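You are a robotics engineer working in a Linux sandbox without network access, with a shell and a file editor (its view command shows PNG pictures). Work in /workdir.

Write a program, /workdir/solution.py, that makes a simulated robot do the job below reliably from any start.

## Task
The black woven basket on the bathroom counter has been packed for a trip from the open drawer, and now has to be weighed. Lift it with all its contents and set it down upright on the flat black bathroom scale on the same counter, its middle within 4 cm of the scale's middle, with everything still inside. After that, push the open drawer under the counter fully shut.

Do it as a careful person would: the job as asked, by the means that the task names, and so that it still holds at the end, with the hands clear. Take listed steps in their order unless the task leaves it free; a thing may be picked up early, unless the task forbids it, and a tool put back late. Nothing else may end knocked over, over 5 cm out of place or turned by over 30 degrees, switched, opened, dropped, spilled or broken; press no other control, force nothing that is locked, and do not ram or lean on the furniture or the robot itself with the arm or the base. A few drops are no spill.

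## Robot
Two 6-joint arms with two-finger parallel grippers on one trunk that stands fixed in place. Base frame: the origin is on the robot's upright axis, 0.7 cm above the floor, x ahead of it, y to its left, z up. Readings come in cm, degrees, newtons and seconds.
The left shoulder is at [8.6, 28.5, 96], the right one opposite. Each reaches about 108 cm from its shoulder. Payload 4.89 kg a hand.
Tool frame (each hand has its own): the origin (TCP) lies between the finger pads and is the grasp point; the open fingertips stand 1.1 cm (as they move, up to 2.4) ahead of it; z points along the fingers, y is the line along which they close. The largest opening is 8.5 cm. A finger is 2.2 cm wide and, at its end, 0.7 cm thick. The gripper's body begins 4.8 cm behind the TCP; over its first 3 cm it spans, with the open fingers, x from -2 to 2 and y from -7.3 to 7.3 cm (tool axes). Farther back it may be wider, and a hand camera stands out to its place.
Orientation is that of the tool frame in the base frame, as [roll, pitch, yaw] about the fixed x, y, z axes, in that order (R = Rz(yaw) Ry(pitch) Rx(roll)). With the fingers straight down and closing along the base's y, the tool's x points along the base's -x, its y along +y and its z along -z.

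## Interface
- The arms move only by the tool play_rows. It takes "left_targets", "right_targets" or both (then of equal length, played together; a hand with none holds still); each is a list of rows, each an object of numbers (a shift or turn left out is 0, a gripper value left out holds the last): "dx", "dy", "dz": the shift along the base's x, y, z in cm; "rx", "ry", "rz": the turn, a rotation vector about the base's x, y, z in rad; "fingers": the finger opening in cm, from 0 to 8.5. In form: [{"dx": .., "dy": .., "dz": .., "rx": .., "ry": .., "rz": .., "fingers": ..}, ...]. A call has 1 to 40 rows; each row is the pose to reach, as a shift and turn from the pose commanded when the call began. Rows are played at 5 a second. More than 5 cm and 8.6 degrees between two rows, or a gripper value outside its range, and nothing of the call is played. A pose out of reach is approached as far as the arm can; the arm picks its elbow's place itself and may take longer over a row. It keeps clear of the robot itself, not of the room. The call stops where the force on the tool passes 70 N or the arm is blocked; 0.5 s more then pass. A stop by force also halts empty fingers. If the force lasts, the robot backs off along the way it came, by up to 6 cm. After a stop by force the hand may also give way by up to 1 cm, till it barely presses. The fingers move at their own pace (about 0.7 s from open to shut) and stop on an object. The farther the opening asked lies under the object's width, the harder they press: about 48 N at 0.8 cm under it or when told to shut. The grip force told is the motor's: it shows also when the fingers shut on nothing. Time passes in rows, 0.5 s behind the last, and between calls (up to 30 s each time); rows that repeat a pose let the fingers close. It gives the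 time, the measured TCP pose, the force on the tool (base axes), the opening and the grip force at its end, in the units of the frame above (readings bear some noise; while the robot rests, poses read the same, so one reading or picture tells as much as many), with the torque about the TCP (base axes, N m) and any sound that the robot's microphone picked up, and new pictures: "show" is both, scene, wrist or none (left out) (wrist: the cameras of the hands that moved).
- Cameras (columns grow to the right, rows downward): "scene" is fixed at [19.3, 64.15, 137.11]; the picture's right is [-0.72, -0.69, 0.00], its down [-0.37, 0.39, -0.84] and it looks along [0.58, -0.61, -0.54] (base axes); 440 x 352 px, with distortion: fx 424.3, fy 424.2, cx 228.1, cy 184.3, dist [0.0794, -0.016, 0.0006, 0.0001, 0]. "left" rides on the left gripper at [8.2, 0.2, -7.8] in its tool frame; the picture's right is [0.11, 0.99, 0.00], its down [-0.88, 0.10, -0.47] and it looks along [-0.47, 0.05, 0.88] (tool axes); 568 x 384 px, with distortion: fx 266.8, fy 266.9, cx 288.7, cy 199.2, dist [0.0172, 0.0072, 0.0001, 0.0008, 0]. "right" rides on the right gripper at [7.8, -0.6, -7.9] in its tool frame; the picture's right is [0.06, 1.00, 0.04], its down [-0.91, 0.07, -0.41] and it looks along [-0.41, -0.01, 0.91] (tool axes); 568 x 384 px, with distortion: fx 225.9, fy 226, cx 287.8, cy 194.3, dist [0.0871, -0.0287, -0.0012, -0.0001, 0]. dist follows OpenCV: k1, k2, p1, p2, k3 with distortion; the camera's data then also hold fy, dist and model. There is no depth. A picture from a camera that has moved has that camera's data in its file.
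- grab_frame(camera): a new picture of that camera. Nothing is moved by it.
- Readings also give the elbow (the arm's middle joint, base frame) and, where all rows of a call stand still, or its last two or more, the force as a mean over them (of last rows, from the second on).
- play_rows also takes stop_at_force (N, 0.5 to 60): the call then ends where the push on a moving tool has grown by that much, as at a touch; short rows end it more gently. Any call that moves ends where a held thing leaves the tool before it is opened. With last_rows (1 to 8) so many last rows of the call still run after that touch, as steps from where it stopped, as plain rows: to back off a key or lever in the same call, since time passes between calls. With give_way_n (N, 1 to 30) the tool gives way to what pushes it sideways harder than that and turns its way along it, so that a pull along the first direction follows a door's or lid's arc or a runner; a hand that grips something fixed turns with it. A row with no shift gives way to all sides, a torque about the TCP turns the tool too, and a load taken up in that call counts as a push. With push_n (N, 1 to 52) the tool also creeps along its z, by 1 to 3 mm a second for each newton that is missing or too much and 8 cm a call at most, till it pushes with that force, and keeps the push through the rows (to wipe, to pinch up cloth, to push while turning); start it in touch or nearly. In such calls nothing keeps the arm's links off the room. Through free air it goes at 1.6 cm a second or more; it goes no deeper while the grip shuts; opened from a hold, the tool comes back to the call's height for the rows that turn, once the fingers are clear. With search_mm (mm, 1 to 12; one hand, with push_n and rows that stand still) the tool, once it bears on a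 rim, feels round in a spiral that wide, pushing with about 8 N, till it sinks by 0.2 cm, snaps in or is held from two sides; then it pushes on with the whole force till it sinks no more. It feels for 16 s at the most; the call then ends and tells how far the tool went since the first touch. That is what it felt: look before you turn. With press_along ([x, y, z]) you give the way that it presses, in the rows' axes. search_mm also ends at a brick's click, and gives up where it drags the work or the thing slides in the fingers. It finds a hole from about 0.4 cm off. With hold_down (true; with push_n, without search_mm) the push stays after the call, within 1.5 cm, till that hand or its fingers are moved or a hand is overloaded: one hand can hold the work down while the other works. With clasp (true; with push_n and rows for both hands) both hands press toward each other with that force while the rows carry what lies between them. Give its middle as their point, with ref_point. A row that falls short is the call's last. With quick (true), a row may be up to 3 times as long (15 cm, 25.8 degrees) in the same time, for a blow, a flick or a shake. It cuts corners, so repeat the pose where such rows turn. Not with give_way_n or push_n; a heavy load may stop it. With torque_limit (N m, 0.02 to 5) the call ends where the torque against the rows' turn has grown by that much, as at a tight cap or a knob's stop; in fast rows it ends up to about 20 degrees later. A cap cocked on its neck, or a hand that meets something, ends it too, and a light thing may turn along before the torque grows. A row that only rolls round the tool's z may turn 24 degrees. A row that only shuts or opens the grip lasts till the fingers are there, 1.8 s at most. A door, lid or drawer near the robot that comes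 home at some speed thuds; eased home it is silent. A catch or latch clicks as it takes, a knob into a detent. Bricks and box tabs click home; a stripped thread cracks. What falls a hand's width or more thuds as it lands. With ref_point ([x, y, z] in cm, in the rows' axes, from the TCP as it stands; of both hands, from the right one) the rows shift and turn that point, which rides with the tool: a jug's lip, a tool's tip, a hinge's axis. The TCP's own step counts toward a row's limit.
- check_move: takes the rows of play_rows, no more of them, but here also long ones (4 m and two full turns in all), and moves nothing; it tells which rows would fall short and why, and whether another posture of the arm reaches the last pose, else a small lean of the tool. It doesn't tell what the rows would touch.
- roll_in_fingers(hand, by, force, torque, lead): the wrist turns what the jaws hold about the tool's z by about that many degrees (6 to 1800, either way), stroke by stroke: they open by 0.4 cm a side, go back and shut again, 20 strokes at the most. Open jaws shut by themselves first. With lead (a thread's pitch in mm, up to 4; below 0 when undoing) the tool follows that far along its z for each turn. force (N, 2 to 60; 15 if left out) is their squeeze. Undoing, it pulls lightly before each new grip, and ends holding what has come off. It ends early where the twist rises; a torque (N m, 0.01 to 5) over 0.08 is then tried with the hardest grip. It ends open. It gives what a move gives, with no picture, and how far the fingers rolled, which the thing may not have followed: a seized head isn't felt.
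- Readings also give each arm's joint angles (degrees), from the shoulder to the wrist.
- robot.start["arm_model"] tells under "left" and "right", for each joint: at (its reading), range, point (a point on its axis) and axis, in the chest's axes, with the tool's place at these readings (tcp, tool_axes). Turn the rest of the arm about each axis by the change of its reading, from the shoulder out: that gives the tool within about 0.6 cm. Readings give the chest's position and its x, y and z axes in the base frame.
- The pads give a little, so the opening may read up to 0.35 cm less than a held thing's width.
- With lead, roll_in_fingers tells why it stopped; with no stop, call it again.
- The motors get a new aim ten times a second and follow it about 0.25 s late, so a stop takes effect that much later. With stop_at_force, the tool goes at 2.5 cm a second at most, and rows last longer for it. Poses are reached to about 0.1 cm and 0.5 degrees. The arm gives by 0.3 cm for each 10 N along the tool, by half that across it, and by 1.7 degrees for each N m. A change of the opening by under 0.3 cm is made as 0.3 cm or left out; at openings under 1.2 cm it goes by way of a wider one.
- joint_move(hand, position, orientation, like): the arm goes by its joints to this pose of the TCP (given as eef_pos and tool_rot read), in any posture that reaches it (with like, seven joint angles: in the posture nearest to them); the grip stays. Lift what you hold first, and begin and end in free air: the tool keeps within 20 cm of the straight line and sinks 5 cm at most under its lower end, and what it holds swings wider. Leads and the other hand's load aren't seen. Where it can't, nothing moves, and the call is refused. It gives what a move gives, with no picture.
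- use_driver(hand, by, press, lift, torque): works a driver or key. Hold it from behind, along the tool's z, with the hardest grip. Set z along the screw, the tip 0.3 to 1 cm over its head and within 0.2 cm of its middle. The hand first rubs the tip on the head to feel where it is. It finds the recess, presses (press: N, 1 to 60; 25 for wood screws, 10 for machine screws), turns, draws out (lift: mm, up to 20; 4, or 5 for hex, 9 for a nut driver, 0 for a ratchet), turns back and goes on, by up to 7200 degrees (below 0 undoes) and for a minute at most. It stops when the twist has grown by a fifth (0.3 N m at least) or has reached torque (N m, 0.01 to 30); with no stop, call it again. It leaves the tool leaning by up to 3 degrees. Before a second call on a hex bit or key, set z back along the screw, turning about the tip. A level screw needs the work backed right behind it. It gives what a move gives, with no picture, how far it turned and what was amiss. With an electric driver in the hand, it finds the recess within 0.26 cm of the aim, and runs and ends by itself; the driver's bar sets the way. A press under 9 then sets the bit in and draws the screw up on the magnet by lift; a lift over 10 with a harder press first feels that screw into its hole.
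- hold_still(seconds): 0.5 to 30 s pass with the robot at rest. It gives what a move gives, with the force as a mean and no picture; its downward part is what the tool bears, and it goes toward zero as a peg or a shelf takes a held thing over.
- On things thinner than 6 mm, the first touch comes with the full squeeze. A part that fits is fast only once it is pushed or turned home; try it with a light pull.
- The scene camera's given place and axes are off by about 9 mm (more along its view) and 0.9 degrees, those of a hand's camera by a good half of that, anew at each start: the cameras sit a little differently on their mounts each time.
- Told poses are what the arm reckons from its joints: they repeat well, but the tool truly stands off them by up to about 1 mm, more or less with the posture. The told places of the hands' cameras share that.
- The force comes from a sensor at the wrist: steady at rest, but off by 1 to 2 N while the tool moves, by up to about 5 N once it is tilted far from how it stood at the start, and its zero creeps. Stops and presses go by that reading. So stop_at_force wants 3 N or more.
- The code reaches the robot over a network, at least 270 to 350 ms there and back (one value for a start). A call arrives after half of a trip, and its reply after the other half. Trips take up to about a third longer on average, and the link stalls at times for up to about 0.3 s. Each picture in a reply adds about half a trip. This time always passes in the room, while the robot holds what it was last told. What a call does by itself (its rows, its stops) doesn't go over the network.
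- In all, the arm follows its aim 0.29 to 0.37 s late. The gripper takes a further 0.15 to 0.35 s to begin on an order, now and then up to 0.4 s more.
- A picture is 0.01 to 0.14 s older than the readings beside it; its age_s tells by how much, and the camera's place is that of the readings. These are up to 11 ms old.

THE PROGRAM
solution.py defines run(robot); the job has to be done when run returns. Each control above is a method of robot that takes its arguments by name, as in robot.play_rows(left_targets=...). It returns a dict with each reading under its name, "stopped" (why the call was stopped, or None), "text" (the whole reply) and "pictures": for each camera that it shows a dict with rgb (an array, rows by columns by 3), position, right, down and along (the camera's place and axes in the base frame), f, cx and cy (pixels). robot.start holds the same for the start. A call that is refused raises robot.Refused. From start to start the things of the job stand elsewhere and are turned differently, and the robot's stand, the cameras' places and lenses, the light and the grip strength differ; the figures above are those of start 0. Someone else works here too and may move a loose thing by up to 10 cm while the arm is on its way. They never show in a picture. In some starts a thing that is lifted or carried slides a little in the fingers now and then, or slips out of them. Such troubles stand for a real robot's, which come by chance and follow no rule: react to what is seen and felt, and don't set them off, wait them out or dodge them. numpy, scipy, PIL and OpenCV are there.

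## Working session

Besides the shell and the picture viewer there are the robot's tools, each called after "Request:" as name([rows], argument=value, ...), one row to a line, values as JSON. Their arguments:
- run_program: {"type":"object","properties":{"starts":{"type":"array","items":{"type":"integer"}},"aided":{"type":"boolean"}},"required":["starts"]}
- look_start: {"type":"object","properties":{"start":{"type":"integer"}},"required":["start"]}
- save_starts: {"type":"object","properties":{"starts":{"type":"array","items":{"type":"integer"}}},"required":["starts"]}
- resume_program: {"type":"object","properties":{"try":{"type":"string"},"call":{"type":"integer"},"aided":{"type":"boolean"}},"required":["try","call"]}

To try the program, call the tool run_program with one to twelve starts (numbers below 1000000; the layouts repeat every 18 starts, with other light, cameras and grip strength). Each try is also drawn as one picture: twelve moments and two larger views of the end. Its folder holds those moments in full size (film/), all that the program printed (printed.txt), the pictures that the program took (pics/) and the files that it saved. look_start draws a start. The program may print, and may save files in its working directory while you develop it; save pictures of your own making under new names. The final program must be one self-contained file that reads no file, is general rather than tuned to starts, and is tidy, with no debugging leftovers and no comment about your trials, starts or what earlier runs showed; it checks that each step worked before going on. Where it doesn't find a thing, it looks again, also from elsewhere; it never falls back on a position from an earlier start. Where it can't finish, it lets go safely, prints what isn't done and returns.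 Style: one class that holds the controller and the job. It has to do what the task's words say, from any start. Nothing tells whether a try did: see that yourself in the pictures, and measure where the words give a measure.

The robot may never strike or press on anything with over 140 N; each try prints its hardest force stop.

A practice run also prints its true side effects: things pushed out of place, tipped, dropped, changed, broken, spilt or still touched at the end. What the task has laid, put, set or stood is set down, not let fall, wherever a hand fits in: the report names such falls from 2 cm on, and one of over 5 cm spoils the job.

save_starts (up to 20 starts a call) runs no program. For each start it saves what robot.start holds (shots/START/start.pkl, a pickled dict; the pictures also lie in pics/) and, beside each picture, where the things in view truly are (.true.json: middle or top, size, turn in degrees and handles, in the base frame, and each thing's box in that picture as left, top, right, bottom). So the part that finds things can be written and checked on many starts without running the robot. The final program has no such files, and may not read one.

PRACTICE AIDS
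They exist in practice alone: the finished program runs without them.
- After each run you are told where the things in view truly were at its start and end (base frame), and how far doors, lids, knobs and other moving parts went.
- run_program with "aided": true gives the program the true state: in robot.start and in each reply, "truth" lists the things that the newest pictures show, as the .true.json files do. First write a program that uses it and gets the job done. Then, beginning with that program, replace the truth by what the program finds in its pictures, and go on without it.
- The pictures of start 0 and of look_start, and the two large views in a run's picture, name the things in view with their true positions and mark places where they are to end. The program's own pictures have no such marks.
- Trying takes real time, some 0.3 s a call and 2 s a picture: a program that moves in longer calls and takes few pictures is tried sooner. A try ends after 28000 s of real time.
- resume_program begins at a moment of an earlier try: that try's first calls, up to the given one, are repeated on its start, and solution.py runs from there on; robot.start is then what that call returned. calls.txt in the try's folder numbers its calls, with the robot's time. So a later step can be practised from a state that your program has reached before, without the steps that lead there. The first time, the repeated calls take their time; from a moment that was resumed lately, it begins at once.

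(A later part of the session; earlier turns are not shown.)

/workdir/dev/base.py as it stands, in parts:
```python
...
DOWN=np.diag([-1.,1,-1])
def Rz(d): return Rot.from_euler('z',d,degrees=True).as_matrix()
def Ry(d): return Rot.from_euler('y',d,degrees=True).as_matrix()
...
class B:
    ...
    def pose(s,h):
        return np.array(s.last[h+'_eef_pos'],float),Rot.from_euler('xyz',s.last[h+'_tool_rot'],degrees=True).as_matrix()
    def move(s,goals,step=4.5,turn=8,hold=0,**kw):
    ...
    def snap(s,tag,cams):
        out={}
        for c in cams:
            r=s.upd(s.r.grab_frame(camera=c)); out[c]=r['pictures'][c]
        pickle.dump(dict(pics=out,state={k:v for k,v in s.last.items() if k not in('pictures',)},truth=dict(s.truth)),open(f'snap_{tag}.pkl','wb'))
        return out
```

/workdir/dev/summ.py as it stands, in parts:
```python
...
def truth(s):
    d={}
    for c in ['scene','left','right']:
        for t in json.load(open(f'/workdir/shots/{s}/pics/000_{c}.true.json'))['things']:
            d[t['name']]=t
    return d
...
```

```bash
cd /workdir && ls && ls dev runs && cat dev/base.py && cat dev/one.py
```

```text
dev
pics
runs
shots
solution.py
start0
dev:
base.py
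kin.py
m_left0.png
m_left1.png
m_right0.png
m_right1.png
m_scene0.png
m_scene1.png
mont.py
one.py
rel.py
summ.py
t.png
tile.py
two.py

runs:
002_start0
003_start0
003_start1
003_start7
004_start1
005_start1
005_start2
005_start7
005_start9
006_start0
007_start2
008_start1
008_start10
008_start11
008_start12
008_start13
008_start15
008_start3
008_start4
008_start5
008_start6
008_start8
008_start9
import numpy as np, pickle, cv2
from scipy.spatial.transform import Rotation as Rot
DOWN=np.diag([-1.,1,-1])
def Rz(d): return Rot.from_euler('z',d,degrees=True).as_matrix()
def Ry(d): return Rot.from_euler('y',d,degrees=True).as_matrix()
def Rx(d): return Rot.from_euler('x',d,degrees=True).as_matrix()
class B:
    def __init__(s,robot):
        s.r=robot; s.last=robot.start; s.n=0; s.truth={}
        s.upd(robot.start)
    def upd(s,r):
        if 'left_eef_pos' in r: s.last=r
        t=r.get('truth') or []
        if isinstance(t,dict): t=t.get('things',[])
        for x in t: s.truth[x['name']]=x
        return r
    def pose(s,h):
        return np.array(s.last[h+'_eef_pos'],float),Rot.from_euler('xyz',s.last[h+'_tool_rot'],degrees=True).as_matrix()
    def move(s,goals,step=4.5,turn=8,hold=0,**kw):
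        d={}
        n=1
        for h,(p,R,f) in goals.items():
            p0,R0=s.pose(h)
            dp=np.zeros(3) if p is None else np.array(p)-p0
            rv=np.zeros(3) if R is None else Rot.from_matrix(R@R0.T).as_rotvec()
            d[h]=(dp,rv,f); n=max(n,int(np.ceil(np.linalg.norm(dp)/step)),int(np.ceil(np.degrees(np.linalg.norm(rv))/turn)))
        n=min(n,40-hold)
        a={}
        for h,(dp,rv,f) in d.items():
            rows=[]
            for i in list(range(1,n+1))+[n]*hold:
                row=dict(zip(['dx','dy','dz','rx','ry','rz'],map(float,np.r_[dp,rv]*i/n)))
                if f is not None: row['fingers']=f
                rows.append(row)
            a[h+'_targets']=rows
        r=s.upd(s.r.play_rows(**a,**kw))

        return r
    def show(s,tag,hs=('left','right')):
        for h in hs: print(tag,h,'t',s.last['time'],*[s.last[h+'_'+k] for k in ['eef_pos','tool_rot','contact_force','moment','opening','finger_force','joint angles']])
    def snap(s,tag,cams):
        out={}
        for c in cams:
            r=s.upd(s.r.grab_frame(camera=c)); out[c]=r['pictures'][c]
        pickle.dump(dict(pics=out,state={k:v for k,v in s.last.items() if k not in('pictures',)},truth=dict(s.truth)),open(f'snap_{tag}.pkl','wb'))
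        return out
def run(robot):
    b=B(robot); log=open('log.txt','w')
    def bk():
        t=b.truth['black woven basket']; return np.array(t['centre']),t['size'],(t['yaw']+90)%180-90,t['foot_top_z'][1]
    def tr(tag):
        t=b.truth['black woven basket']; c=np.array(t['centre']); R=Rz(t['yaw']+180).T; l=b.last; s=b.truth['bathroom scale pan']
        print(tag,l['time'],t['centre'],t['yaw'],t['tilt'],t['foot_top_z'][0],'S',s['top'][:2],s['yaw'],*[(R@(np.array(b.truth[n]['centre'])-c)).round(1)[:2].tolist() for n in ['vapor rub box','hairbrush']],l['left_eef_pos'],l['left_contact_force'],l['left_moment'],l['left_opening'],l['left_finger_force'],(l['stopped'] or '').replace('the force on the tool changed by as much as was asked','TOUCH').split(';')[0][:150],*[x[:120] for x in l['text'].split('\n') if 'heard' in x or 'reach' in x],file=log,flush=True)
    tr('start')
    VL=Ry(-10)@Rx(-25)@Rz(90)@DOWN; VR=Ry(-10)@Rx(25)@Rz(-90)@DOWN; WR=Ry(-15)@Rx(55)@Rz(-90)@DOWN
    pl,pr=b.pose('left')[0],b.pose('right')[0]
    b.move({'left':([min(pl[0],62),pl[1],122],None,8.5),'right':([min(pr[0],58),pr[1],123],None,8.5)})
    b.move({'left':([78,18,121],VL,8.5),'right':([76,-38,124],VR,8.5)},hold=1); b.snap('A',['left','right']); tr('A')
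    b.move({'left':([78,36,121],VL,8.5),'right':([76,-20,124],VR,8.5)},hold=1); b.snap('B',['left','right']); tr('B')
    G=Ry(-13)@Rx(-18)@Rz(90)@DOWN
    c,(W,L,H),yaw,top=bk()
    b.move({'left':([c[0]-10,c[1]+8,top+20],Ry(-15)@Rx(-30)@Rz(90)@DOWN,8.5),'right':([62,-58,123],WR,8.5)},hold=1); b.snap('C',['left']); tr('C')
    for i in range(3):
        c,(W,L,H),yaw,top=bk()
        R=Rz(yaw)@G; up=Rz(yaw)@Ry(-13)@np.array([0,0,1.])
        off=np.array([-W/2+0.5,-0.5,0])
        g=np.array([c[0],c[1],top])+Rz(yaw)@off
        b.move({'left':(g+up*9,R,8.5)},hold=1); b.snap(f'D{i}',['left']); tr('D')
        if np.linalg.norm(bk()[0]-c)>0.5: continue
        b.move({'left':(g+up*3.5,R,5)},hold=1); b.snap(f'D{i}b',['left']); tr('Db')
        if np.linalg.norm(bk()[0]-c)>0.5: continue
        b.move({'left':(g-up*0.5,R,5)},step=0.5,stop_at_force=4); tr('E')
        if np.linalg.norm(bk()[0]-c)<0.5: break
        b.move({'left':(g+up*9,R,5)})
    b.move({'left':(None,None,2.4)})
    b.move({'left':(g-up*5.5,R,2.4)},step=0.3,stop_at_force=4); tr('in')
    b.move({'left':(b.pose('left')[0]+up*0.1,None,0)},hold=4); tr('shut')
    def carry(c,t,dyaw,n,right=None,**kw):
        p=b.pose('left')[0]; rows=[]; rr=[]
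        for i in range(1,n+1):
            f=(1-np.cos(np.pi*i/n))/2; dp=Rz(dyaw*f)@(p-c)+c+np.array(t)*f-p
            rows.append(dict(dx=float(dp[0]),dy=float(dp[1]),dz=float(dp[2]),rz=float(np.radians(dyaw*f))))
            if right is not None: rr.append(dict(zip(['dx','dy','dz'],map(float,(right-b.pose('right')[0])*f))))
        if rr: kw['right_targets']=rr
        b.upd(robot.play_rows(left_targets=rows,**kw))
    carry(c,[0,0,4.2],0,8); tr('F')
    sc=np.array(b.truth['bathroom scale pan']['top']); sy=b.truth['bathroom scale pan']['yaw']+90
    if b.last['left_opening']>0.4:
        carry(c,np.r_[(sc-c)[:2]-[0.8,0],0],sy-yaw,24,right=np.array([sc[0]-8,sc[1]-30,top+21])); tr('G')
    b.snap('G',['left','right']); tr('G')
    if b.last['left_opening']>0.4:
        b.move({'left':(b.pose('left')[0]-[0,0,4],None,None)},step=0.25,stop_at_force=4); tr('down')
        b.move({'left':(b.pose('left')[0]-[0,0,0.25],None,None)},hold=1); tr('down')
    b.move({'left':(None,None,2.4)},hold=1); tr('open')
    p=b.pose('left')[0]; up=Rz(sy)@Ry(-13)@np.array([0,0,1.])
    b.move({'left':(p+up*9,None,None)},step=2)
    c=bk()[0]
    b.move({'left':([c[0]-8,c[1]+4,top+23],Ry(-18)@Rx(-25)@Rz(90)@DOWN,8.5)},hold=1); b.snap('I',['left','right']); tr('I')
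    d=b.truth['top far right counter drawer']; hd=np.array(d['handles'][0]); ax=np.array(d['axis']); dy=np.degrees(np.arctan2(-ax[1],-ax[0]))
    b.move({'left':([62,18,top+14],Ry(15)@DOWN,8.5),'right':([60,-35,123],VR,None)},hold=1); b.snap('J0',['left'])
    b.move({'left':([48,18,top+8],Ry(8)@DOWN,8.5)},hold=1); b.snap('J1',['left'])
    P=Rz(dy)@Ry(-62)@DOWN
    p=hd+ax*2+[0,0,4]
    b.move({'left':(p+ax*1+[0,0,18],P,0)}); tr('K')
    b.move({'left':(p,P,0)},hold=1); tr('K0')
    b.move({'left':(p-ax*10,P,0)},step=0.5,stop_at_force=20); tr('push')
    b.move({'left':(p-ax*16,P,0)},step=0.2,stop_at_force=15); tr('push')
    b.move({'left':(p,P,0)},hold=1)
    b.move({'left':([48,18,top+8],Ry(8)@DOWN,8.5)},hold=1); b.snap('L',['left']); tr('end')
```

```bash
cd /workdir && cat dev/kin.py dev/tile.py dev/summ.py dev/rel.py; ls runs/008_start5 runs/008_start5/*/ | head -80; cat runs/008_start5/log.txt
```

```text
import sys; sys.path.insert(0,'/workdir/dev')
from base import *
from summ import truth
from scipy.optimize import least_squares
st=pickle.load(open('/workdir/shots/0/start.pkl','rb')); M=st['arm_model']
def fk(h,q):
    m=M[h]; R=np.eye(3); t=np.zeros(3); pts=[]
    for i in range(7):
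        p=np.array(m['point'][i]); a=np.array(m['axis'][i]); pts.append(R@p+t+[0,0,96])
        r=Rot.from_rotvec(a*np.radians(q[i]-m['at'][i])).as_matrix()
        t=t+R@(p-r@p); R=R@r
    return R@np.array(m['tcp'])+t+[0,0,96],R@np.array(m['tool_axes']).T,np.array(pts)
def ik(h,p,R,q0=None):
    q0=np.array(M[h]['at'] if q0 is None else q0,float); idx=[0,1,3,4,5,6]; rg=np.array(M[h]['range'])[idx]
    def f(x):
        q=np.zeros(7); q[idx]=x; a,b,_=fk(h,q)
        return np.r_[a-p,30*Rot.from_matrix(b@R.T).as_rotvec()]
    r=least_squares(f,q0[idx],bounds=(rg[:,0],rg[:,1])); q=np.zeros(7); q[idx]=r.x
    return q,np.linalg.norm(r.fun)
if __name__=='__main__':
  np.set_printoptions(precision=0,suppress=True,linewidth=200)
  for s in [0,1,5,7,9,11,13,17]:
    d=truth(s); t=d['black woven basket']; c=np.array(t['centre']); W,L,H=t['size']; yaw=(t['yaw']+90)%180-90; top=t['foot_top_z'][1]
    sc=np.array(d['bathroom scale pan']['top']); sy=d['bathroom scale pan']['yaw']+90
    for lean in (0,15,30):
        R=Ry(-13)@Rx(-lean)@Rz(90)@DOWN
        g=np.array([c[0],c[1],top])+Rz(yaw)@np.array([-W/2+1.2,0,-2.5])
        g2=np.array([sc[0],sc[1],top+2.4])+Rz(sy)@np.array([-W/2+1.2,0,-2.5])
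        a=ik('left',g,Rz(yaw)@R); b=ik('left',g+[0,0,12],Rz(yaw)@R); e=ik('left',g2,Rz(sy)@R)
        v=ik('left',[c[0]-2,c[1]+6,top+22],Ry(-5)@Rx(-30)@Rz(90)@DOWN)
        print(s,lean,a[0],'%.1f'%a[1],b[0][3].round(),'%.1f'%b[1],e[0],'%.1f'%e[1],v[0],'%.1f'%v[1])
    hd=np.array(d['top far right counter drawer']['handles'][0])
    for pit in (45,70):
        print('   drawer',pit,ik('left',hd-[8,0,0],Ry(-pit)@DOWN)[0],ik('left',hd+[8,0,0],Ry(-pit)@DOWN)[0])
import cv2,numpy as np,sys
def tile(ims,n,out,sc=1.0):
    h=max(i.shape[0] for i in ims); w=max(i.shape[1] for i in ims)
    ims=[cv2.copyMakeBorder(i,0,h-i.shape[0],0,w-i.shape[1],0) for i in ims]
    while len(ims)%n: ims.append(np.zeros_like(ims[0]))
    m=np.vstack([np.hstack(ims[i:i+n]) for i in range(0,len(ims),n)])
    if sc!=1: m=cv2.resize(m,None,fx=sc,fy=sc,interpolation=cv2.INTER_AREA if sc<1 else cv2.INTER_CUBIC)
    cv2.imwrite(out,m)
if __name__=='__main__':
    tile([cv2.imread(f) for f in sys.argv[3:]],int(sys.argv[1]),'/workdir/dev/t.png',float(sys.argv[2]))
import json,pickle,sys,glob
import numpy as np
def truth(s):
    d={}
    for c in ['scene','left','right']:
        for t in json.load(open(f'/workdir/shots/{s}/pics/000_{c}.true.json'))['things']:
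            d[t['name']]=t
    return d
if __name__=='__main__':
  for s in range(20):
    d=truth(s); st=pickle.load(open(f'shots/{s}/start.pkl','rb'))
    print('==',s,st['left_eef_pos'],st['right_eef_pos'],st['pictures']['scene']['position'],st['pictures']['scene']['along'])
    for n,t in d.items():
        t=dict(t); t.pop('box',0); t.pop('name')
        if any(k in n for k in['basket','scale','drawer']): print('  ',n,t)
    print('   others',[(n,t.get('centre')) for n,t in d.items() if not any(k in n for k in['basket','scale','drawer'])])
  print(st.keys()); print(st['arm_model']); print(st['text']); print({k:v for k,v in st['pictures']['left'].items() if k!='rgb'})
import pickle,sys,glob,numpy as np
for d in sys.argv[1:]:
  S=sorted([(pickle.load(open(f,'rb')),f) for f in glob.glob(d+'/snap_*.pkl')],key=lambda s:s[0]['state']['time'])
  for s,f in S:
    t=s['truth']; b=t['black woven basket']; c=np.array(b['centre']); a=np.radians(b['yaw']+180); R=np.array([[np.cos(a),np.sin(a),0],[-np.sin(a),np.cos(a),0],[0,0,1]])
    print(f.split('snap_')[1],b['tilt'],*[(n[:5],(R@(np.array(t[n]['centre'])-c)).round(1).tolist(),(t[n]['yaw']-b['yaw'])%360) for n in ['vapor rub box','hairbrush','blotting papers box']])
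  print(list(t))
runs/008_start5:
calls.txt
film
film.png
log.txt
pics
printed.txt
snap_A.pkl
snap_B.pkl
snap_C.pkl
snap_D0.pkl
snap_D0b.pkl
snap_G.pkl
snap_I.pkl
snap_J0.pkl
snap_J1.pkl
snap_L.pkl
solution.py

runs/008_start5/film/:
00_0s.png
01_5s.png
02_12s.png
03_19s.png
04_25s.png
05_35s.png
06_42s.png
07_50s.png
08_56s.png
09_63s.png
10_70s.png
11_73s.png

runs/008_start5/pics/:
000_left.json
000_left.png
000_right.json
000_right.png
000_scene.json
000_scene.png
003_left.json
003_left.png
004_right.json
004_right.png
007_left.json
007_left.png
008_right.json
008_right.png
011_left.json
011_left.png
013_left.json
013_left.png
015_left.json
015_left.png
025_left.json
025_left.png
026_right.json
026_right.png
033_left.json
033_left.png
034_right.json
034_right.png
037_left.json
037_left.png
039_left.json
039_left.png
049_left.json
049_left.png
start 0.0 [77.9, -24.9, 92.4] 177.0 0 85.4 S [91.5, 9.3] -104.0 [-1.2, -6.9] [3.0, 5.1] [52.14, 20.66, 120.56] [0.0, 0.0, 0.0] [0.0, 0.0, 0.0] 8.52 0.1 
A 4.7 [77.9, -24.9, 92.4] 177.0 0 85.4 S [91.5, 9.3] -104.0 [-1.2, -6.9] [3.0, 5.1] [78.07, 18.03, 120.96] [-1.1, -0.3, 0.3] [0.01, -0.2, 0.04] 8.52 0.0 
B 7.8 [77.9, -24.9, 92.4] 177.0 0 85.4 S [91.5, 9.3] -104.0 [-1.2, -6.9] [3.0, 5.1] [77.92, 35.98, 121.01] [-0.7, -0.7, 0.5] [0.07, -0.14, 0.02] 8.52 0.1 
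C 12.2 [77.9, -24.9, 92.4] 177.0 0 85.4 S [91.5, 9.3] -104.0 [-1.2, -6.9] [3.0, 5.1] [67.91, -16.91, 119.37] [-0.5, -0.7, 0.8] [0.12, -0.14, 0.0] 8.52 0.1 
D 14.6 [77.9, -24.9, 92.4] 177.0 0 85.4 S [91.5, 9.3] -104.0 [-1.2, -6.9] [3.0, 5.1] [64.71, -24.74, 108.16] [-0.1, 0.3, 1.0] [-0.01, -0.04, -0.03] 8.52 0.1 
Db 16.5 [77.9, -24.9, 92.4] 177.0 0 85.4 S [91.5, 9.3] -104.0 [-1.2, -6.9] [3.0, 5.1] [65.98, -24.7, 102.81] [-0.6, -0.2, 0.6] [0.03, -0.15, -0.02] 5.04 0.0 
E 19.4 [77.9, -24.9, 92.4] 177.0 0 85.4 S [91.5, 9.3] -104.0 [-1.2, -6.9] [3.0, 5.1] [66.86, -24.79, 98.96] [-0.9, -0.1, 1.4] [0.05, -0.15, 0.01] 5.04 0.0 
in 24.6 [77.9, -24.9, 92.4] 177.0 0 85.4 S [91.5, 9.3] -104.0 [-1.2, -6.9] [3.0, 5.1] [67.63, -24.92, 95.45] [-0.4, 0.2, 1.4] [0.03, -0.09, -0.02] 2.44 0.1 stopped in row 14 (left hand): TOUCH
shut 26.5 [77.9, -24.9, 92.4] 177.0 0 85.4 S [91.5, 9.3] -104.0 [-1.2, -6.9] [3.0, 5.1] [67.6, -24.92, 95.53] [-1.8, 0.4, 0.8] [-0.63, -0.11, -0.04] 0.76 87.1 
F 29.0 [77.8, -25.0, 96.7] 177.0 0 89.6 S [91.5, 9.3] -104.0 [-1.2, -6.9] [3.1, 5.1] [67.53, -24.9, 99.76] [-0.9, 0.1, -6.2] [-0.06, 0.52, -0.01] 0.76 87.2 
G 34.8 [90.6, 9.1, 96.7] 166.0 0 89.6 S [91.5, 9.3] -104.0 [-1.3, -6.8] [3.2, 5.1] [80.52, 11.25, 99.75] [-0.7, 0.0, -5.5] [0.12, 0.53, -0.02] 0.76 86.4 
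G 34.8 [90.6, 9.1, 96.7] 166.0 0 89.6 S [91.5, 9.3] -104.0 [-1.3, -6.8] [3.2, 5.1] [80.52, 11.25, 99.75] [-0.7, 0.0, -5.5] [0.12, 0.53, -0.02] 0.76 86.4 
down 38.4 [90.6, 9.2, 95.0] 166.0 0 87.9 S [91.5, 9.3] -104.0 [-1.3, -6.8] [3.2, 5.1] [80.49, 11.3, 97.97] [-0.6, 0.3, -4.1] [0.02, 0.54, 0.0] 0.76 87.2 stopped in row 10 (left hand): TOUCH
down 39.7 [90.6, 9.1, 95.0] 166.0 1 87.9 S [91.5, 9.3] -104.0 [-1.3, -6.8] [3.2, 5.1] [80.5, 11.27, 97.96] [-0.6, 0.2, 2.2] [-0.04, 0.4, 0.0] 0.76 86.7 
open 42.2 [90.5, 9.1, 94.9] 165.0 0 87.9 S [91.5, 9.3] -104.0 [-1.2, -6.8] [3.2, 5.2] [80.41, 11.27, 97.98] [-0.3, -0.1, 0.6] [0.0, -0.09, -0.03] 2.4 0.0 
I 46.0 [90.5, 9.1, 94.9] 165.0 0 87.9 S [91.5, 9.3] -104.0 [-1.2, -6.8] [3.2, 5.2] [82.51, 13.07, 122.48] [-1.0, -0.5, 1.0] [0.1, -0.16, 0.02] 8.52 0.0 
K 56.1 [90.5, 9.1, 94.9] 165.0 0 87.9 S [91.5, 9.3] -104.0 [-1.2, -6.8] [3.2, 5.2] [60.25, 14.48, 91.06] [-1.5, -0.3, 5.0] [0.06, 0.36, 0.0] 0.0 65.9 
K0 58.2 [90.5, 9.1, 94.9] 165.0 0 87.9 S [91.5, 9.3] -104.0 [-1.2, -6.8] [3.2, 5.2] [61.31, 14.41, 72.87] [-1.6, -0.8, 4.7] [0.1, 0.31, 0.07] 0.0 65.7 
push 63.3 [90.5, 9.1, 94.9] 165.0 0 87.9 S [91.5, 9.3] -104.0 [-1.2, -6.8] [3.2, 5.2] [71.19, 13.48, 73.06] [-4.6, -0.3, 2.6] [0.06, 0.3, 0.02] 0.0 66.1 
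push 67.9 [90.5, 9.1, 94.9] 165.0 0 87.9 S [91.5, 9.3] -104.0 [-1.2, -6.8] [3.2, 5.2] [74.19, 13.2, 73.1] [-2.4, -0.2, 4.4] [0.05, 0.24, -0.01] 0.0 66.2 stopped in row 19 (left hand): TOUCH heard: thud
end 72.7 [90.5, 9.1, 94.9] 165.0 0 87.9 S [91.5, 9.3] -104.0 [-1.2, -6.8] [3.2, 5.2] [48.0, 18.03, 107.4] [0.3, 0.0, -0.8] [-0.01, 0.05, 0.0] 8.47 0.0 
```

View /workdir/runs/008_start5/film.png

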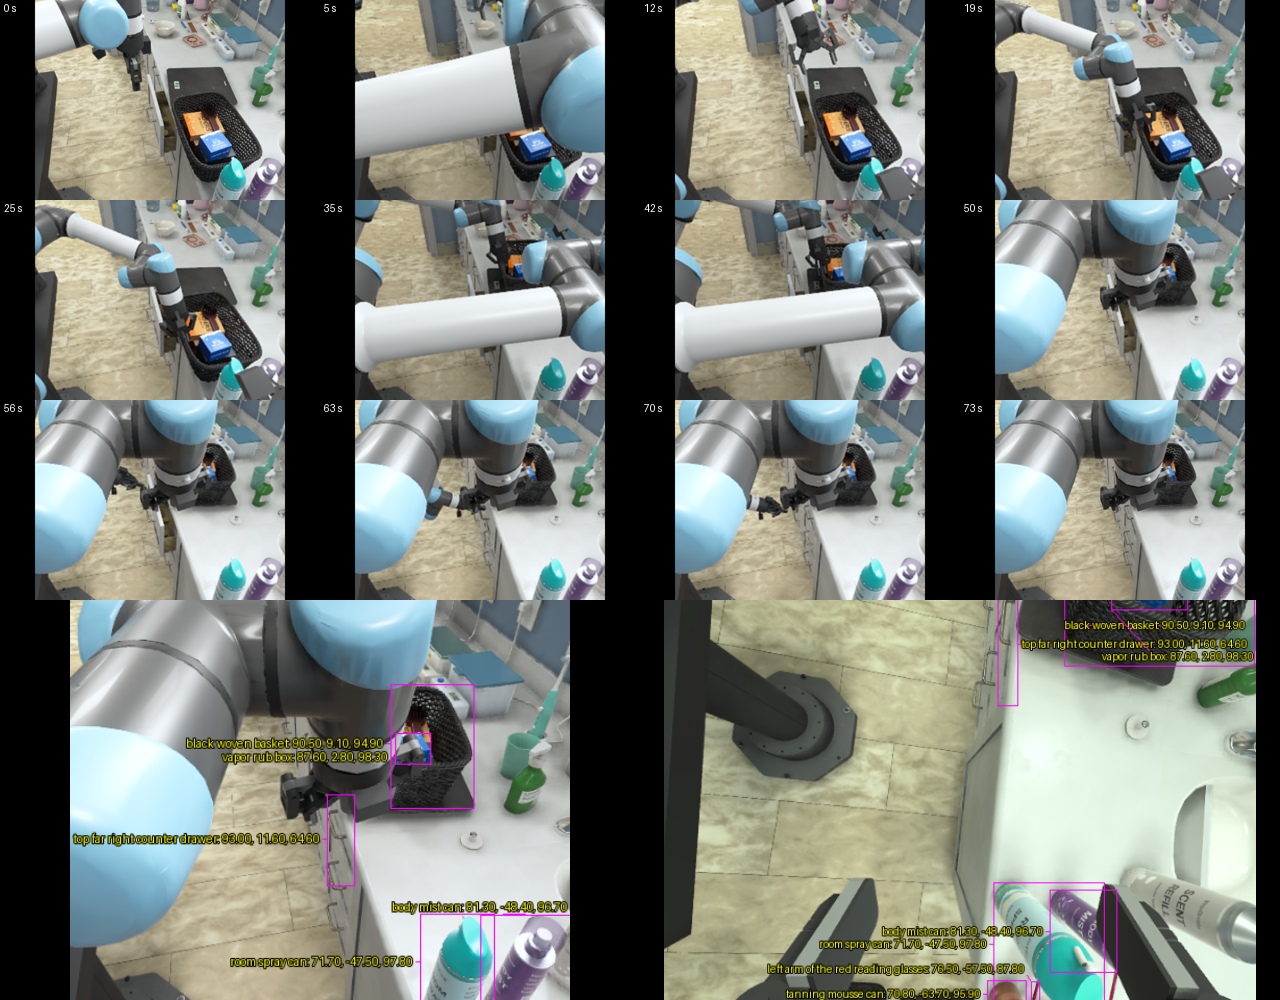

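```bash
cd /workdir && cat runs/008_start5/calls.txt | cut -c1-150 | tail -22; python3 dev/tile.py 3 1 runs/008_start5/pics/0{37,39,49}_left.png runs/008_start8/pics/0{37,39,49}_left.png; python3 -c "
import pickle
for s in (5,8):
  for tag in ('J1','L'):
    t=pickle.load(open(f'runs/008_start{s}/snap_{tag}.pkl','rb'))['truth']
    for n in t:
        if 'shampoo' in n or 'drawer' in n: print(s,tag,{k:v for k,v in t[n].items() if k!='box'})
print(list(t))
"
```

```text
18 29.0 s play_rows
19 34.8 s play_rows
20 35.1 s grab_frame
21 35.5 s grab_frame
22 38.4 s play_rows
23 39.7 s play_rows
24 42.2 s play_rows
25 44.1 s play_rows
26 46.0 s play_rows
27 46.3 s grab_frame
28 46.8 s grab_frame
29 50.4 s play_rows
30 50.7 s grab_frame
31 52.9 s play_rows
32 53.2 s grab_frame
33 56.1 s play_rows
34 58.2 s play_rows
35 63.3 s play_rows
36 67.9 s play_rows
37 69.6 s play_rows
38 72.7 s play_rows
39 73.0 s grab_frame
5 J1 {'name': 'top far right counter drawer', 'centre': [82.7, 12.5, 64.6], 'handles': [[63.3, 14.2, 69.0]], 'moves': 'slides', 'axis': [-1.0, 0.09, 0.0], 'now': 10.35, 'shut_open': [0.0, 39.3]}
5 L {'name': 'top far right counter drawer', 'centre': [93.0, 11.6, 64.6], 'handles': [[73.6, 13.3, 69.0]], 'moves': 'slides', 'axis': [-1.0, 0.09, 0.0], 'now': -0.0, 'shut_open': [0.0, 39.3]}
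8 J1 {'name': 'top far right counter drawer', 'centre': [77.8, 14.5, 56.8], 'handles': [[60.3, 14.5, 60.7]], 'moves': 'slides', 'axis': [-1.0, 0.0, 0.0], 'now': 9.31, 'shut_open': [0.0, 35.4]}
8 L {'name': 'top far right counter drawer', 'centre': [87.2, 14.5, 56.8], 'handles': [[69.6, 14.5, 60.7]], 'moves': 'slides', 'axis': [-1.0, 0.0, 0.0], 'now': 0.0, 'shut_open': [0.0, 35.4]}
['black woven basket', 'bathroom scale pan', 'top far right counter drawer', 'vapor rub box', 'bathroom scale', 'room spray can', 'blotting papers box', 'hairbrush', 'cotton balls box', 'heat patches box', 'body mist can', 'scent refill can', 'tanning mousse can', 'basin stopper', 'left arm of the red reading glasses', 'right arm of the red reading glasses', 'red reading glasses', 'lip balm jar', 'pumice stone', 'rinsing cup', 'pin tin lid', 'soap dispenser pump', 'pin tin', 'nail brush', 'comb', 'ultrasonic cleaner start button', 'soap dispenser'][ WARN:0@0.033] global loadsave.cpp:275 findDecoder imread_('runs/008_start8/pics/039_left.png'): can't open/read file: check file path/integrity
[ WARN:0@0.033] global loadsave.cpp:275 findDecoder imread_('runs/008_start8/pics/049_left.png'): can't open/read file: check file path/integrity
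Traceback (most recent call last):
  File "/workdir/dev/tile.py", line 10, in <module>
    tile([cv2.imread(f) for f in sys.argv[3:]],int(sys.argv[1]),'/workdir/dev/t.png',float(sys.argv[2]))
    ~~~~^^^^^^^^^^^^^^^^^^^^^^^^^^^^^^^^^^^^^^^^^^^^^^^^^^^^^^^^^^^^^^^^^^^^^^^^^^^^^^^^^^^^^^^^^^^^^^^^
  File "/workdir/dev/tile.py", line 3, in tile
    h=max(i.shape[0] for i in ims); w=max(i.shape[1] for i in ims)
  File "/workdir/dev/tile.py", line 3, in <genexpr>
    h=max(i.shape[0] for i in ims); w=max(i.shape[1] for i in ims)
          ^^^^^^^
AttributeError: 'NoneType' object has no attribute 'shape'
```

View /workdir/dev/t.png

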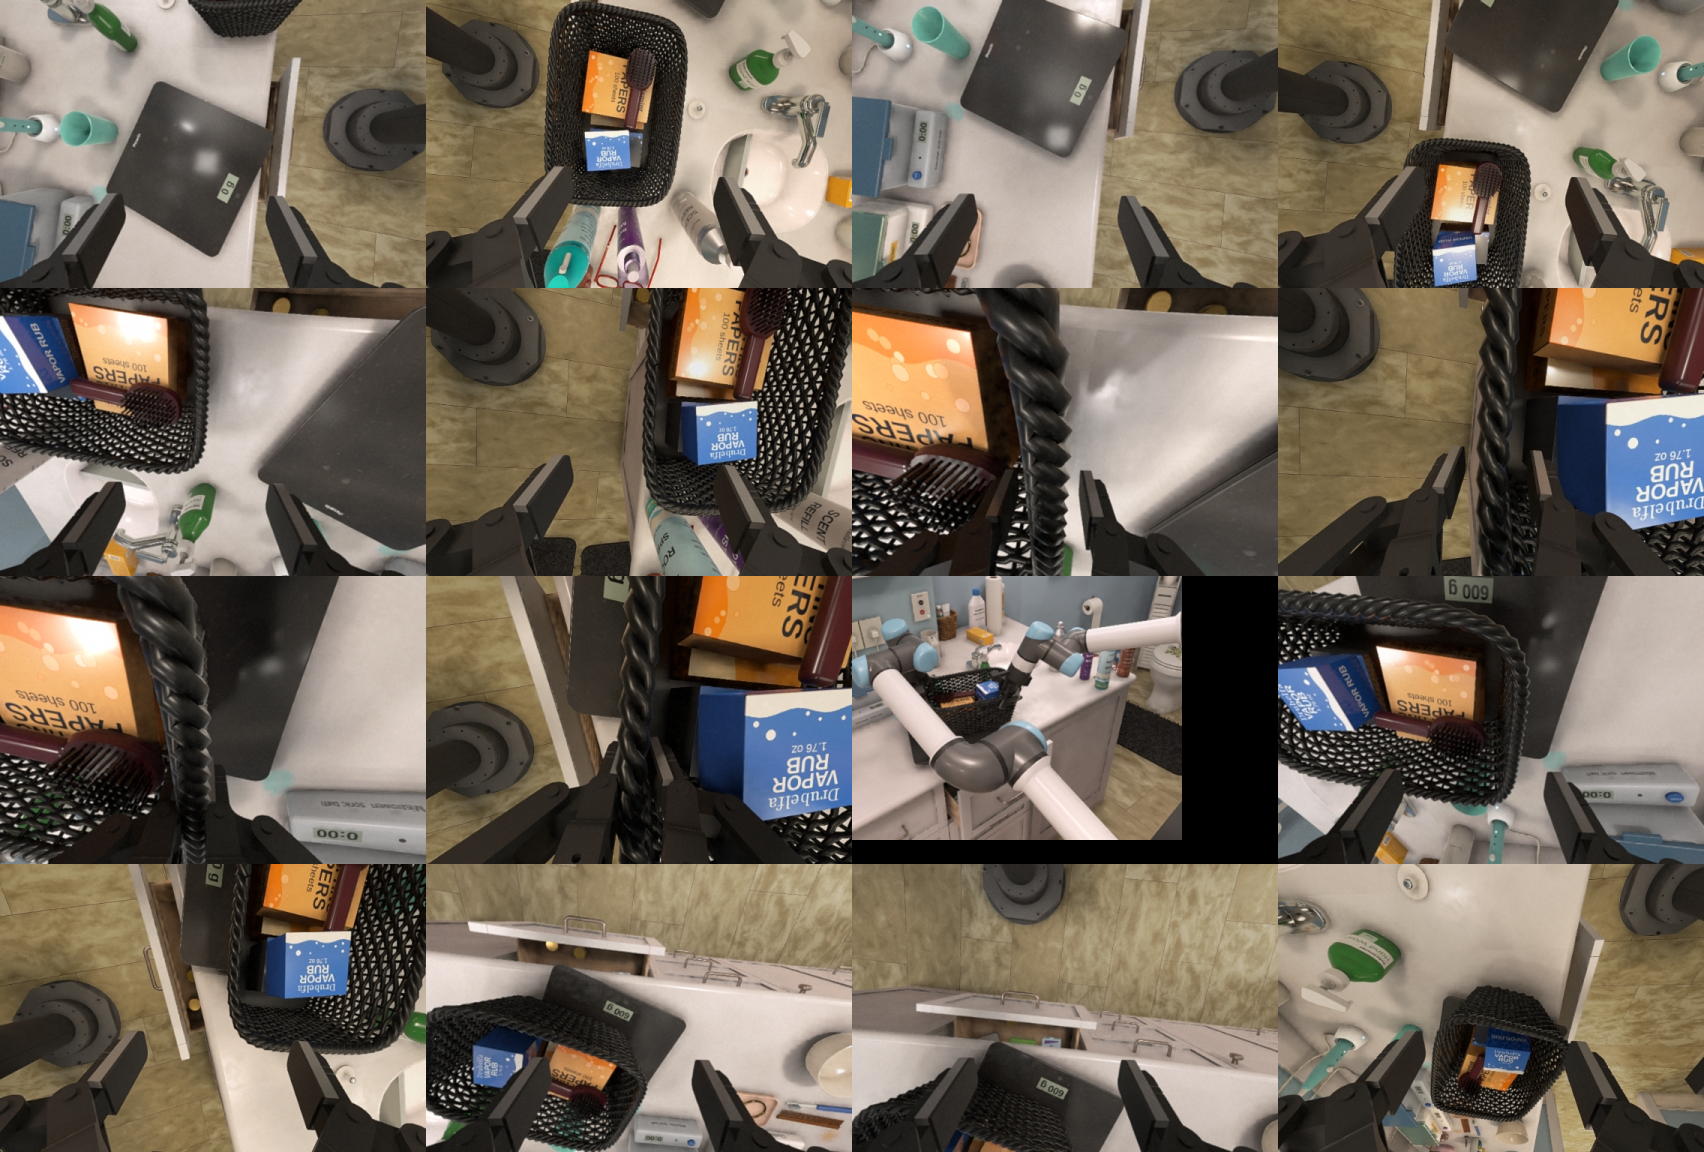

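```bash
cd /workdir && cat > dev/push.py <<'EOF'
def run(robot):
    b=B(robot)
    b.snap('x',['left','right','scene'])
    d=b.truth['top far right counter drawer']; ax=np.array(d['axis'])
    print(list(b.truth))
    p0=b.pose('left')[0]
    for i in range(1,20):
        r=b.move({'left':(p0-ax*i,None,None)},step=0.1,stop_at_force=10,hold=2)
        d=b.truth['top far right counter drawer']
        print(i,r['time'],r['left_eef_pos'][0],d['now'],r['left_contact_force'],[(t['centre'],t['tilt']) for n,t in b.truth.items() if 'shampoo' in n],bool(r['stopped']),*[x[:120] for x in r['text'].split('\n') if 'heard' in x])
        if r['stopped']: print(r['text']); break
    b.move({'left':(p0,None,None)})
EOF
cat dev/base.py dev/push.py > solution.py
```

```text
(no output)
```

Request:
resume_program(try="008_start5", call=34, aided=true)

```text
start 5: the program ran to its end; ended at 108 s after 18 calls; force stops 0; side effects: travel shampoo tipped; travel shampoo tipped; travel shampoo tipped; travel shampoo tipped; travel shampoo was pushed out of place; travel shampoo was pushed out of place; picture: runs/009_start5/film.png
truly, at the start (base frame, cm): black woven basket middle [77.9, -24.9, 92.4], turned 177.0 degrees; bathroom scale pan top [91.5, 9.3, 87.9], turned -104.0 degrees; top far right counter drawer middle [82.7, 12.5, 64.6], slid to 10.35 (shut 0.0, open 39.3); vapor rub box middle [76.3, -31.7, 95.8], turned -175.0 degrees; blotting papers box middle [77.9, -19.8, 92.7], turned -97.0 degrees; hairbrush middle [81.2, -20.0, 95.9], turned 81.0 degrees; heat patches box middle [78.1, -20.8, 88.6], turned -93.0 degrees; cotton balls box middle [77.6, -31.8, 89.6], turned 177.0 degrees; room spray can middle [71.7, -47.5, 97.8], turned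 -100.0 degrees
truly, at the end (base frame, cm): black woven basket middle [90.5, 9.1, 94.9], turned 165.0 degrees; top far right counter drawer middle [93.0, 11.6, 64.6], slid to 0.0 (shut 0.0, open 39.3); room spray can middle [71.7, -47.5, 97.8], turned -100.0 degrees; bathroom scale middle [89.7, 9.8, 86.7], turned -104.0 degrees; cotton balls box middle [88.8, 2.5, 92.1], turned 165.0 degrees; body mist can middle [81.3, -48.4, 96.7], turned -115.0 degrees; blotting papers box middle [91.7, 14.2, 95.2], turned -109.0 degrees; vapor rub box middle [87.6, 2.8, 98.3], turned 173.0 degrees; tanning mousse can middle [70.8, -63.7, 95.9], turned -125.0 degrees; hairbrush middle [94.9, 13.3, 98.4], turned 70.0 degrees; left arm of the red reading glasses middle [76.5, -57.5, 87.8], turned to 0.0 degrees (shut 0.0, open 80.0)
truly, parts that move: top far right counter drawer slides from 0 (shut) to 393 (open) mm: 103.5 at the start, 0 to 103.5 on the way, 0 at the end; left arm of the red reading glasses turns from 0 (shut) to 80 (open) degrees: 0 at the start, 0 to 0 on the way, 0 at the end; right arm of the red reading glasses turns from 0 (shut) to 80 (open) degrees: 0 at the start, 0 to 0 on the way, 0 at the end; soap dispenser pump slides from 0 (shut) to 13 (open) mm: -0 at the start, -0 to -0 on the way, -0 at the end; pin tin lid turns from 0 (shut) to 110 (open) degrees: -0 at the start, -0 to -0 on the way, -0 at the end; middle far right counter drawer slides from 0 (shut) to 393 (open) mm: 0 at the start, 0 to 0 on the way, 0 at the end
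['black woven basket', 'bathroom scale pan', 'top far right counter drawer', 'lip balm jar', 'nail brush', 'pumice stone', 'pin tin lid', 'pin tin', 'room spray can', 'bathroom scale', 'heat patches box', 'cotton balls box', 'body mist can', 'blotting papers box', 'vapor rub box', 'tanning mousse can', 'hairbrush', 'left arm of the red reading glasses']
1 63.0 62.3 10.35 [-1.8, -0.7, 4.0] [] False
2 66.5 63.34 10.35 [-1.7, -0.8, 3.6] [] False
3 69.8 64.26 9.97 [-4.9, -1.3, 3.7] [] False
4 73.3 65.3 8.91 [-4.7, -2.3, 3.7] [] False
5 76.8 66.32 7.88 [-4.4, -1.5, 5.6] [] False
6 80.3 67.29 6.92 [-4.4, 0.0, 3.8] [] False
7 83.8 68.37 5.84 [-4.5, 0.8, 4.2] [] False
8 87.1 69.31 4.89 [-4.5, 0.1, 4.4] [] False
9 90.6 70.27 3.92 [-4.8, 0.2, 4.1] [] False
10 94.1 71.32 2.89 [-4.6, -1.9, 5.0] [] False
11 97.6 72.47 0.0 [-2.1, -0.7, 4.1] [] False heard: thud
12 100.7 73.25 0.0 [-2.1, -0.4, 3.9] [] False
13 104.2 74.19 -0.0 [-7.1, -0.5, 4.5] [] False
14 106.0 74.19 -0.0 [-2.7, -0.4, 4.6] [] True
time: 106.0
left_eef_pos: [74.19, 13.23, 72.94]
left_tool_rot: [179.7, 62.0, 174.5]
left_contact_force: [-2.7, -0.4, 4.6]
left_moment: [0.07, 0.25, 0.03]
left_opening: 0.0
left_finger_force: 66.0
left_joint angles: [15.4, 65.4, 0.0, 101.4, 228.4, 99.1, 4.7]
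left_elbow: [43.11, 31.0, 113.71]
right_eef_pos: [60.02, -35.0, 123.04]
right_tool_rot: [169.1, -24.7, 94.6]
right_contact_force: [0.4, 0.4, -0.8]
right_moment: [-0.02, 0.04, 0.03]
right_opening: 8.52
right_finger_force: 0.0
right_joint angles: [-19.2, -0.2, 0.0, 81.4, 81.6, 63.2, 68.8]
right_elbow: [6.1, -41.3, 138.49]
left joints allow a turn about the tool's z of: [180.0, -170.0]
chest position: [-0.0, -0.02, 96.01]
chest axes: [[1.0, 0.0, 0.0], [0.0, 1.0, 0.0], [0.0, 0.0, 1.0]]
stopped in row 5 (left hand): the force on the tool changed by as much as was asked; the commanded pose now lies on the row's line, as far along as the tool got
```

```bash
cd /workdir && grep -c thud runs/008_*/log.txt | tr '\n' ' '; cat > dev/push.py <<'EOF'
def run(robot):
    b=B(robot)
    b.snap('x',['left'])
    d=b.truth['top far right counter drawer']; ax=np.array(d['axis']); hd=np.array(d['handles'][0]); dy=np.degrees(np.arctan2(-ax[1],-ax[0]))
    def tr(i):
        r=b.last; d=b.truth['top far right counter drawer']
        print(i,r['time'],r['left_eef_pos'],r['left_tool_rot'],d['now'],r['left_contact_force'],r['left_opening'],r['left_finger_force'],bool(r['stopped']),*[x[:120] for x in r['text'].split('\n') if 'heard' in x or 'reach' in x])
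    P=Rz(dy)@Ry(-70)@Rz(90)@DOWN
    e=np.array([0,0,0.8])
    b.move({'left':(hd+ax*6+[0,0,18],P,5.5)}); tr('K')
    b.move({'left':(hd+ax*5+e,P,5.5)},hold=1); tr('K'); b.snap('M',['left']); print(b.last['left_joint angles'],hd)
    b.move({'left':(hd+e,P,5.5)},step=0.4,stop_at_force=10); tr('in'); b.snap('N',['left'])
    for f in (3,2,1.2,0.4):
        b.move({'left':(None,None,f)},hold=3,give_way_n=3); tr('shut')
    b.snap('O',['left'])
    for i in range(1,8):
        r=b.move({'left':(b.pose('left')[0]-ax*2,None,None)},step=0.25,stop_at_force=20,hold=2); tr(i)
        if r['stopped']: break
    b.move({'left':(None,None,4)},hold=2); tr('open')
    b.move({'left':(b.pose('left')[0]+ax*8,None,None)},step=1); tr('back'); b.snap('P',['left'])
    print(robot.check_move(left_targets=[dict(dx=10),dict(dx=70)]))
EOF
cat dev/base.py dev/push.py > solution.py
```

```text
runs/008_start1/log.txt:1 runs/008_start10/log.txt:0 runs/008_start11/log.txt:0 runs/008_start12/log.txt:1 runs/008_start13/log.txt:1 runs/008_start15/log.txt:0 runs/008_start3/log.txt:1 runs/008_start4/log.txt:1 runs/008_start5/log.txt:1 runs/008_start6/log.txt:0 runs/008_start8/log.txt:1 runs/008_start9/log.txt:1 
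```

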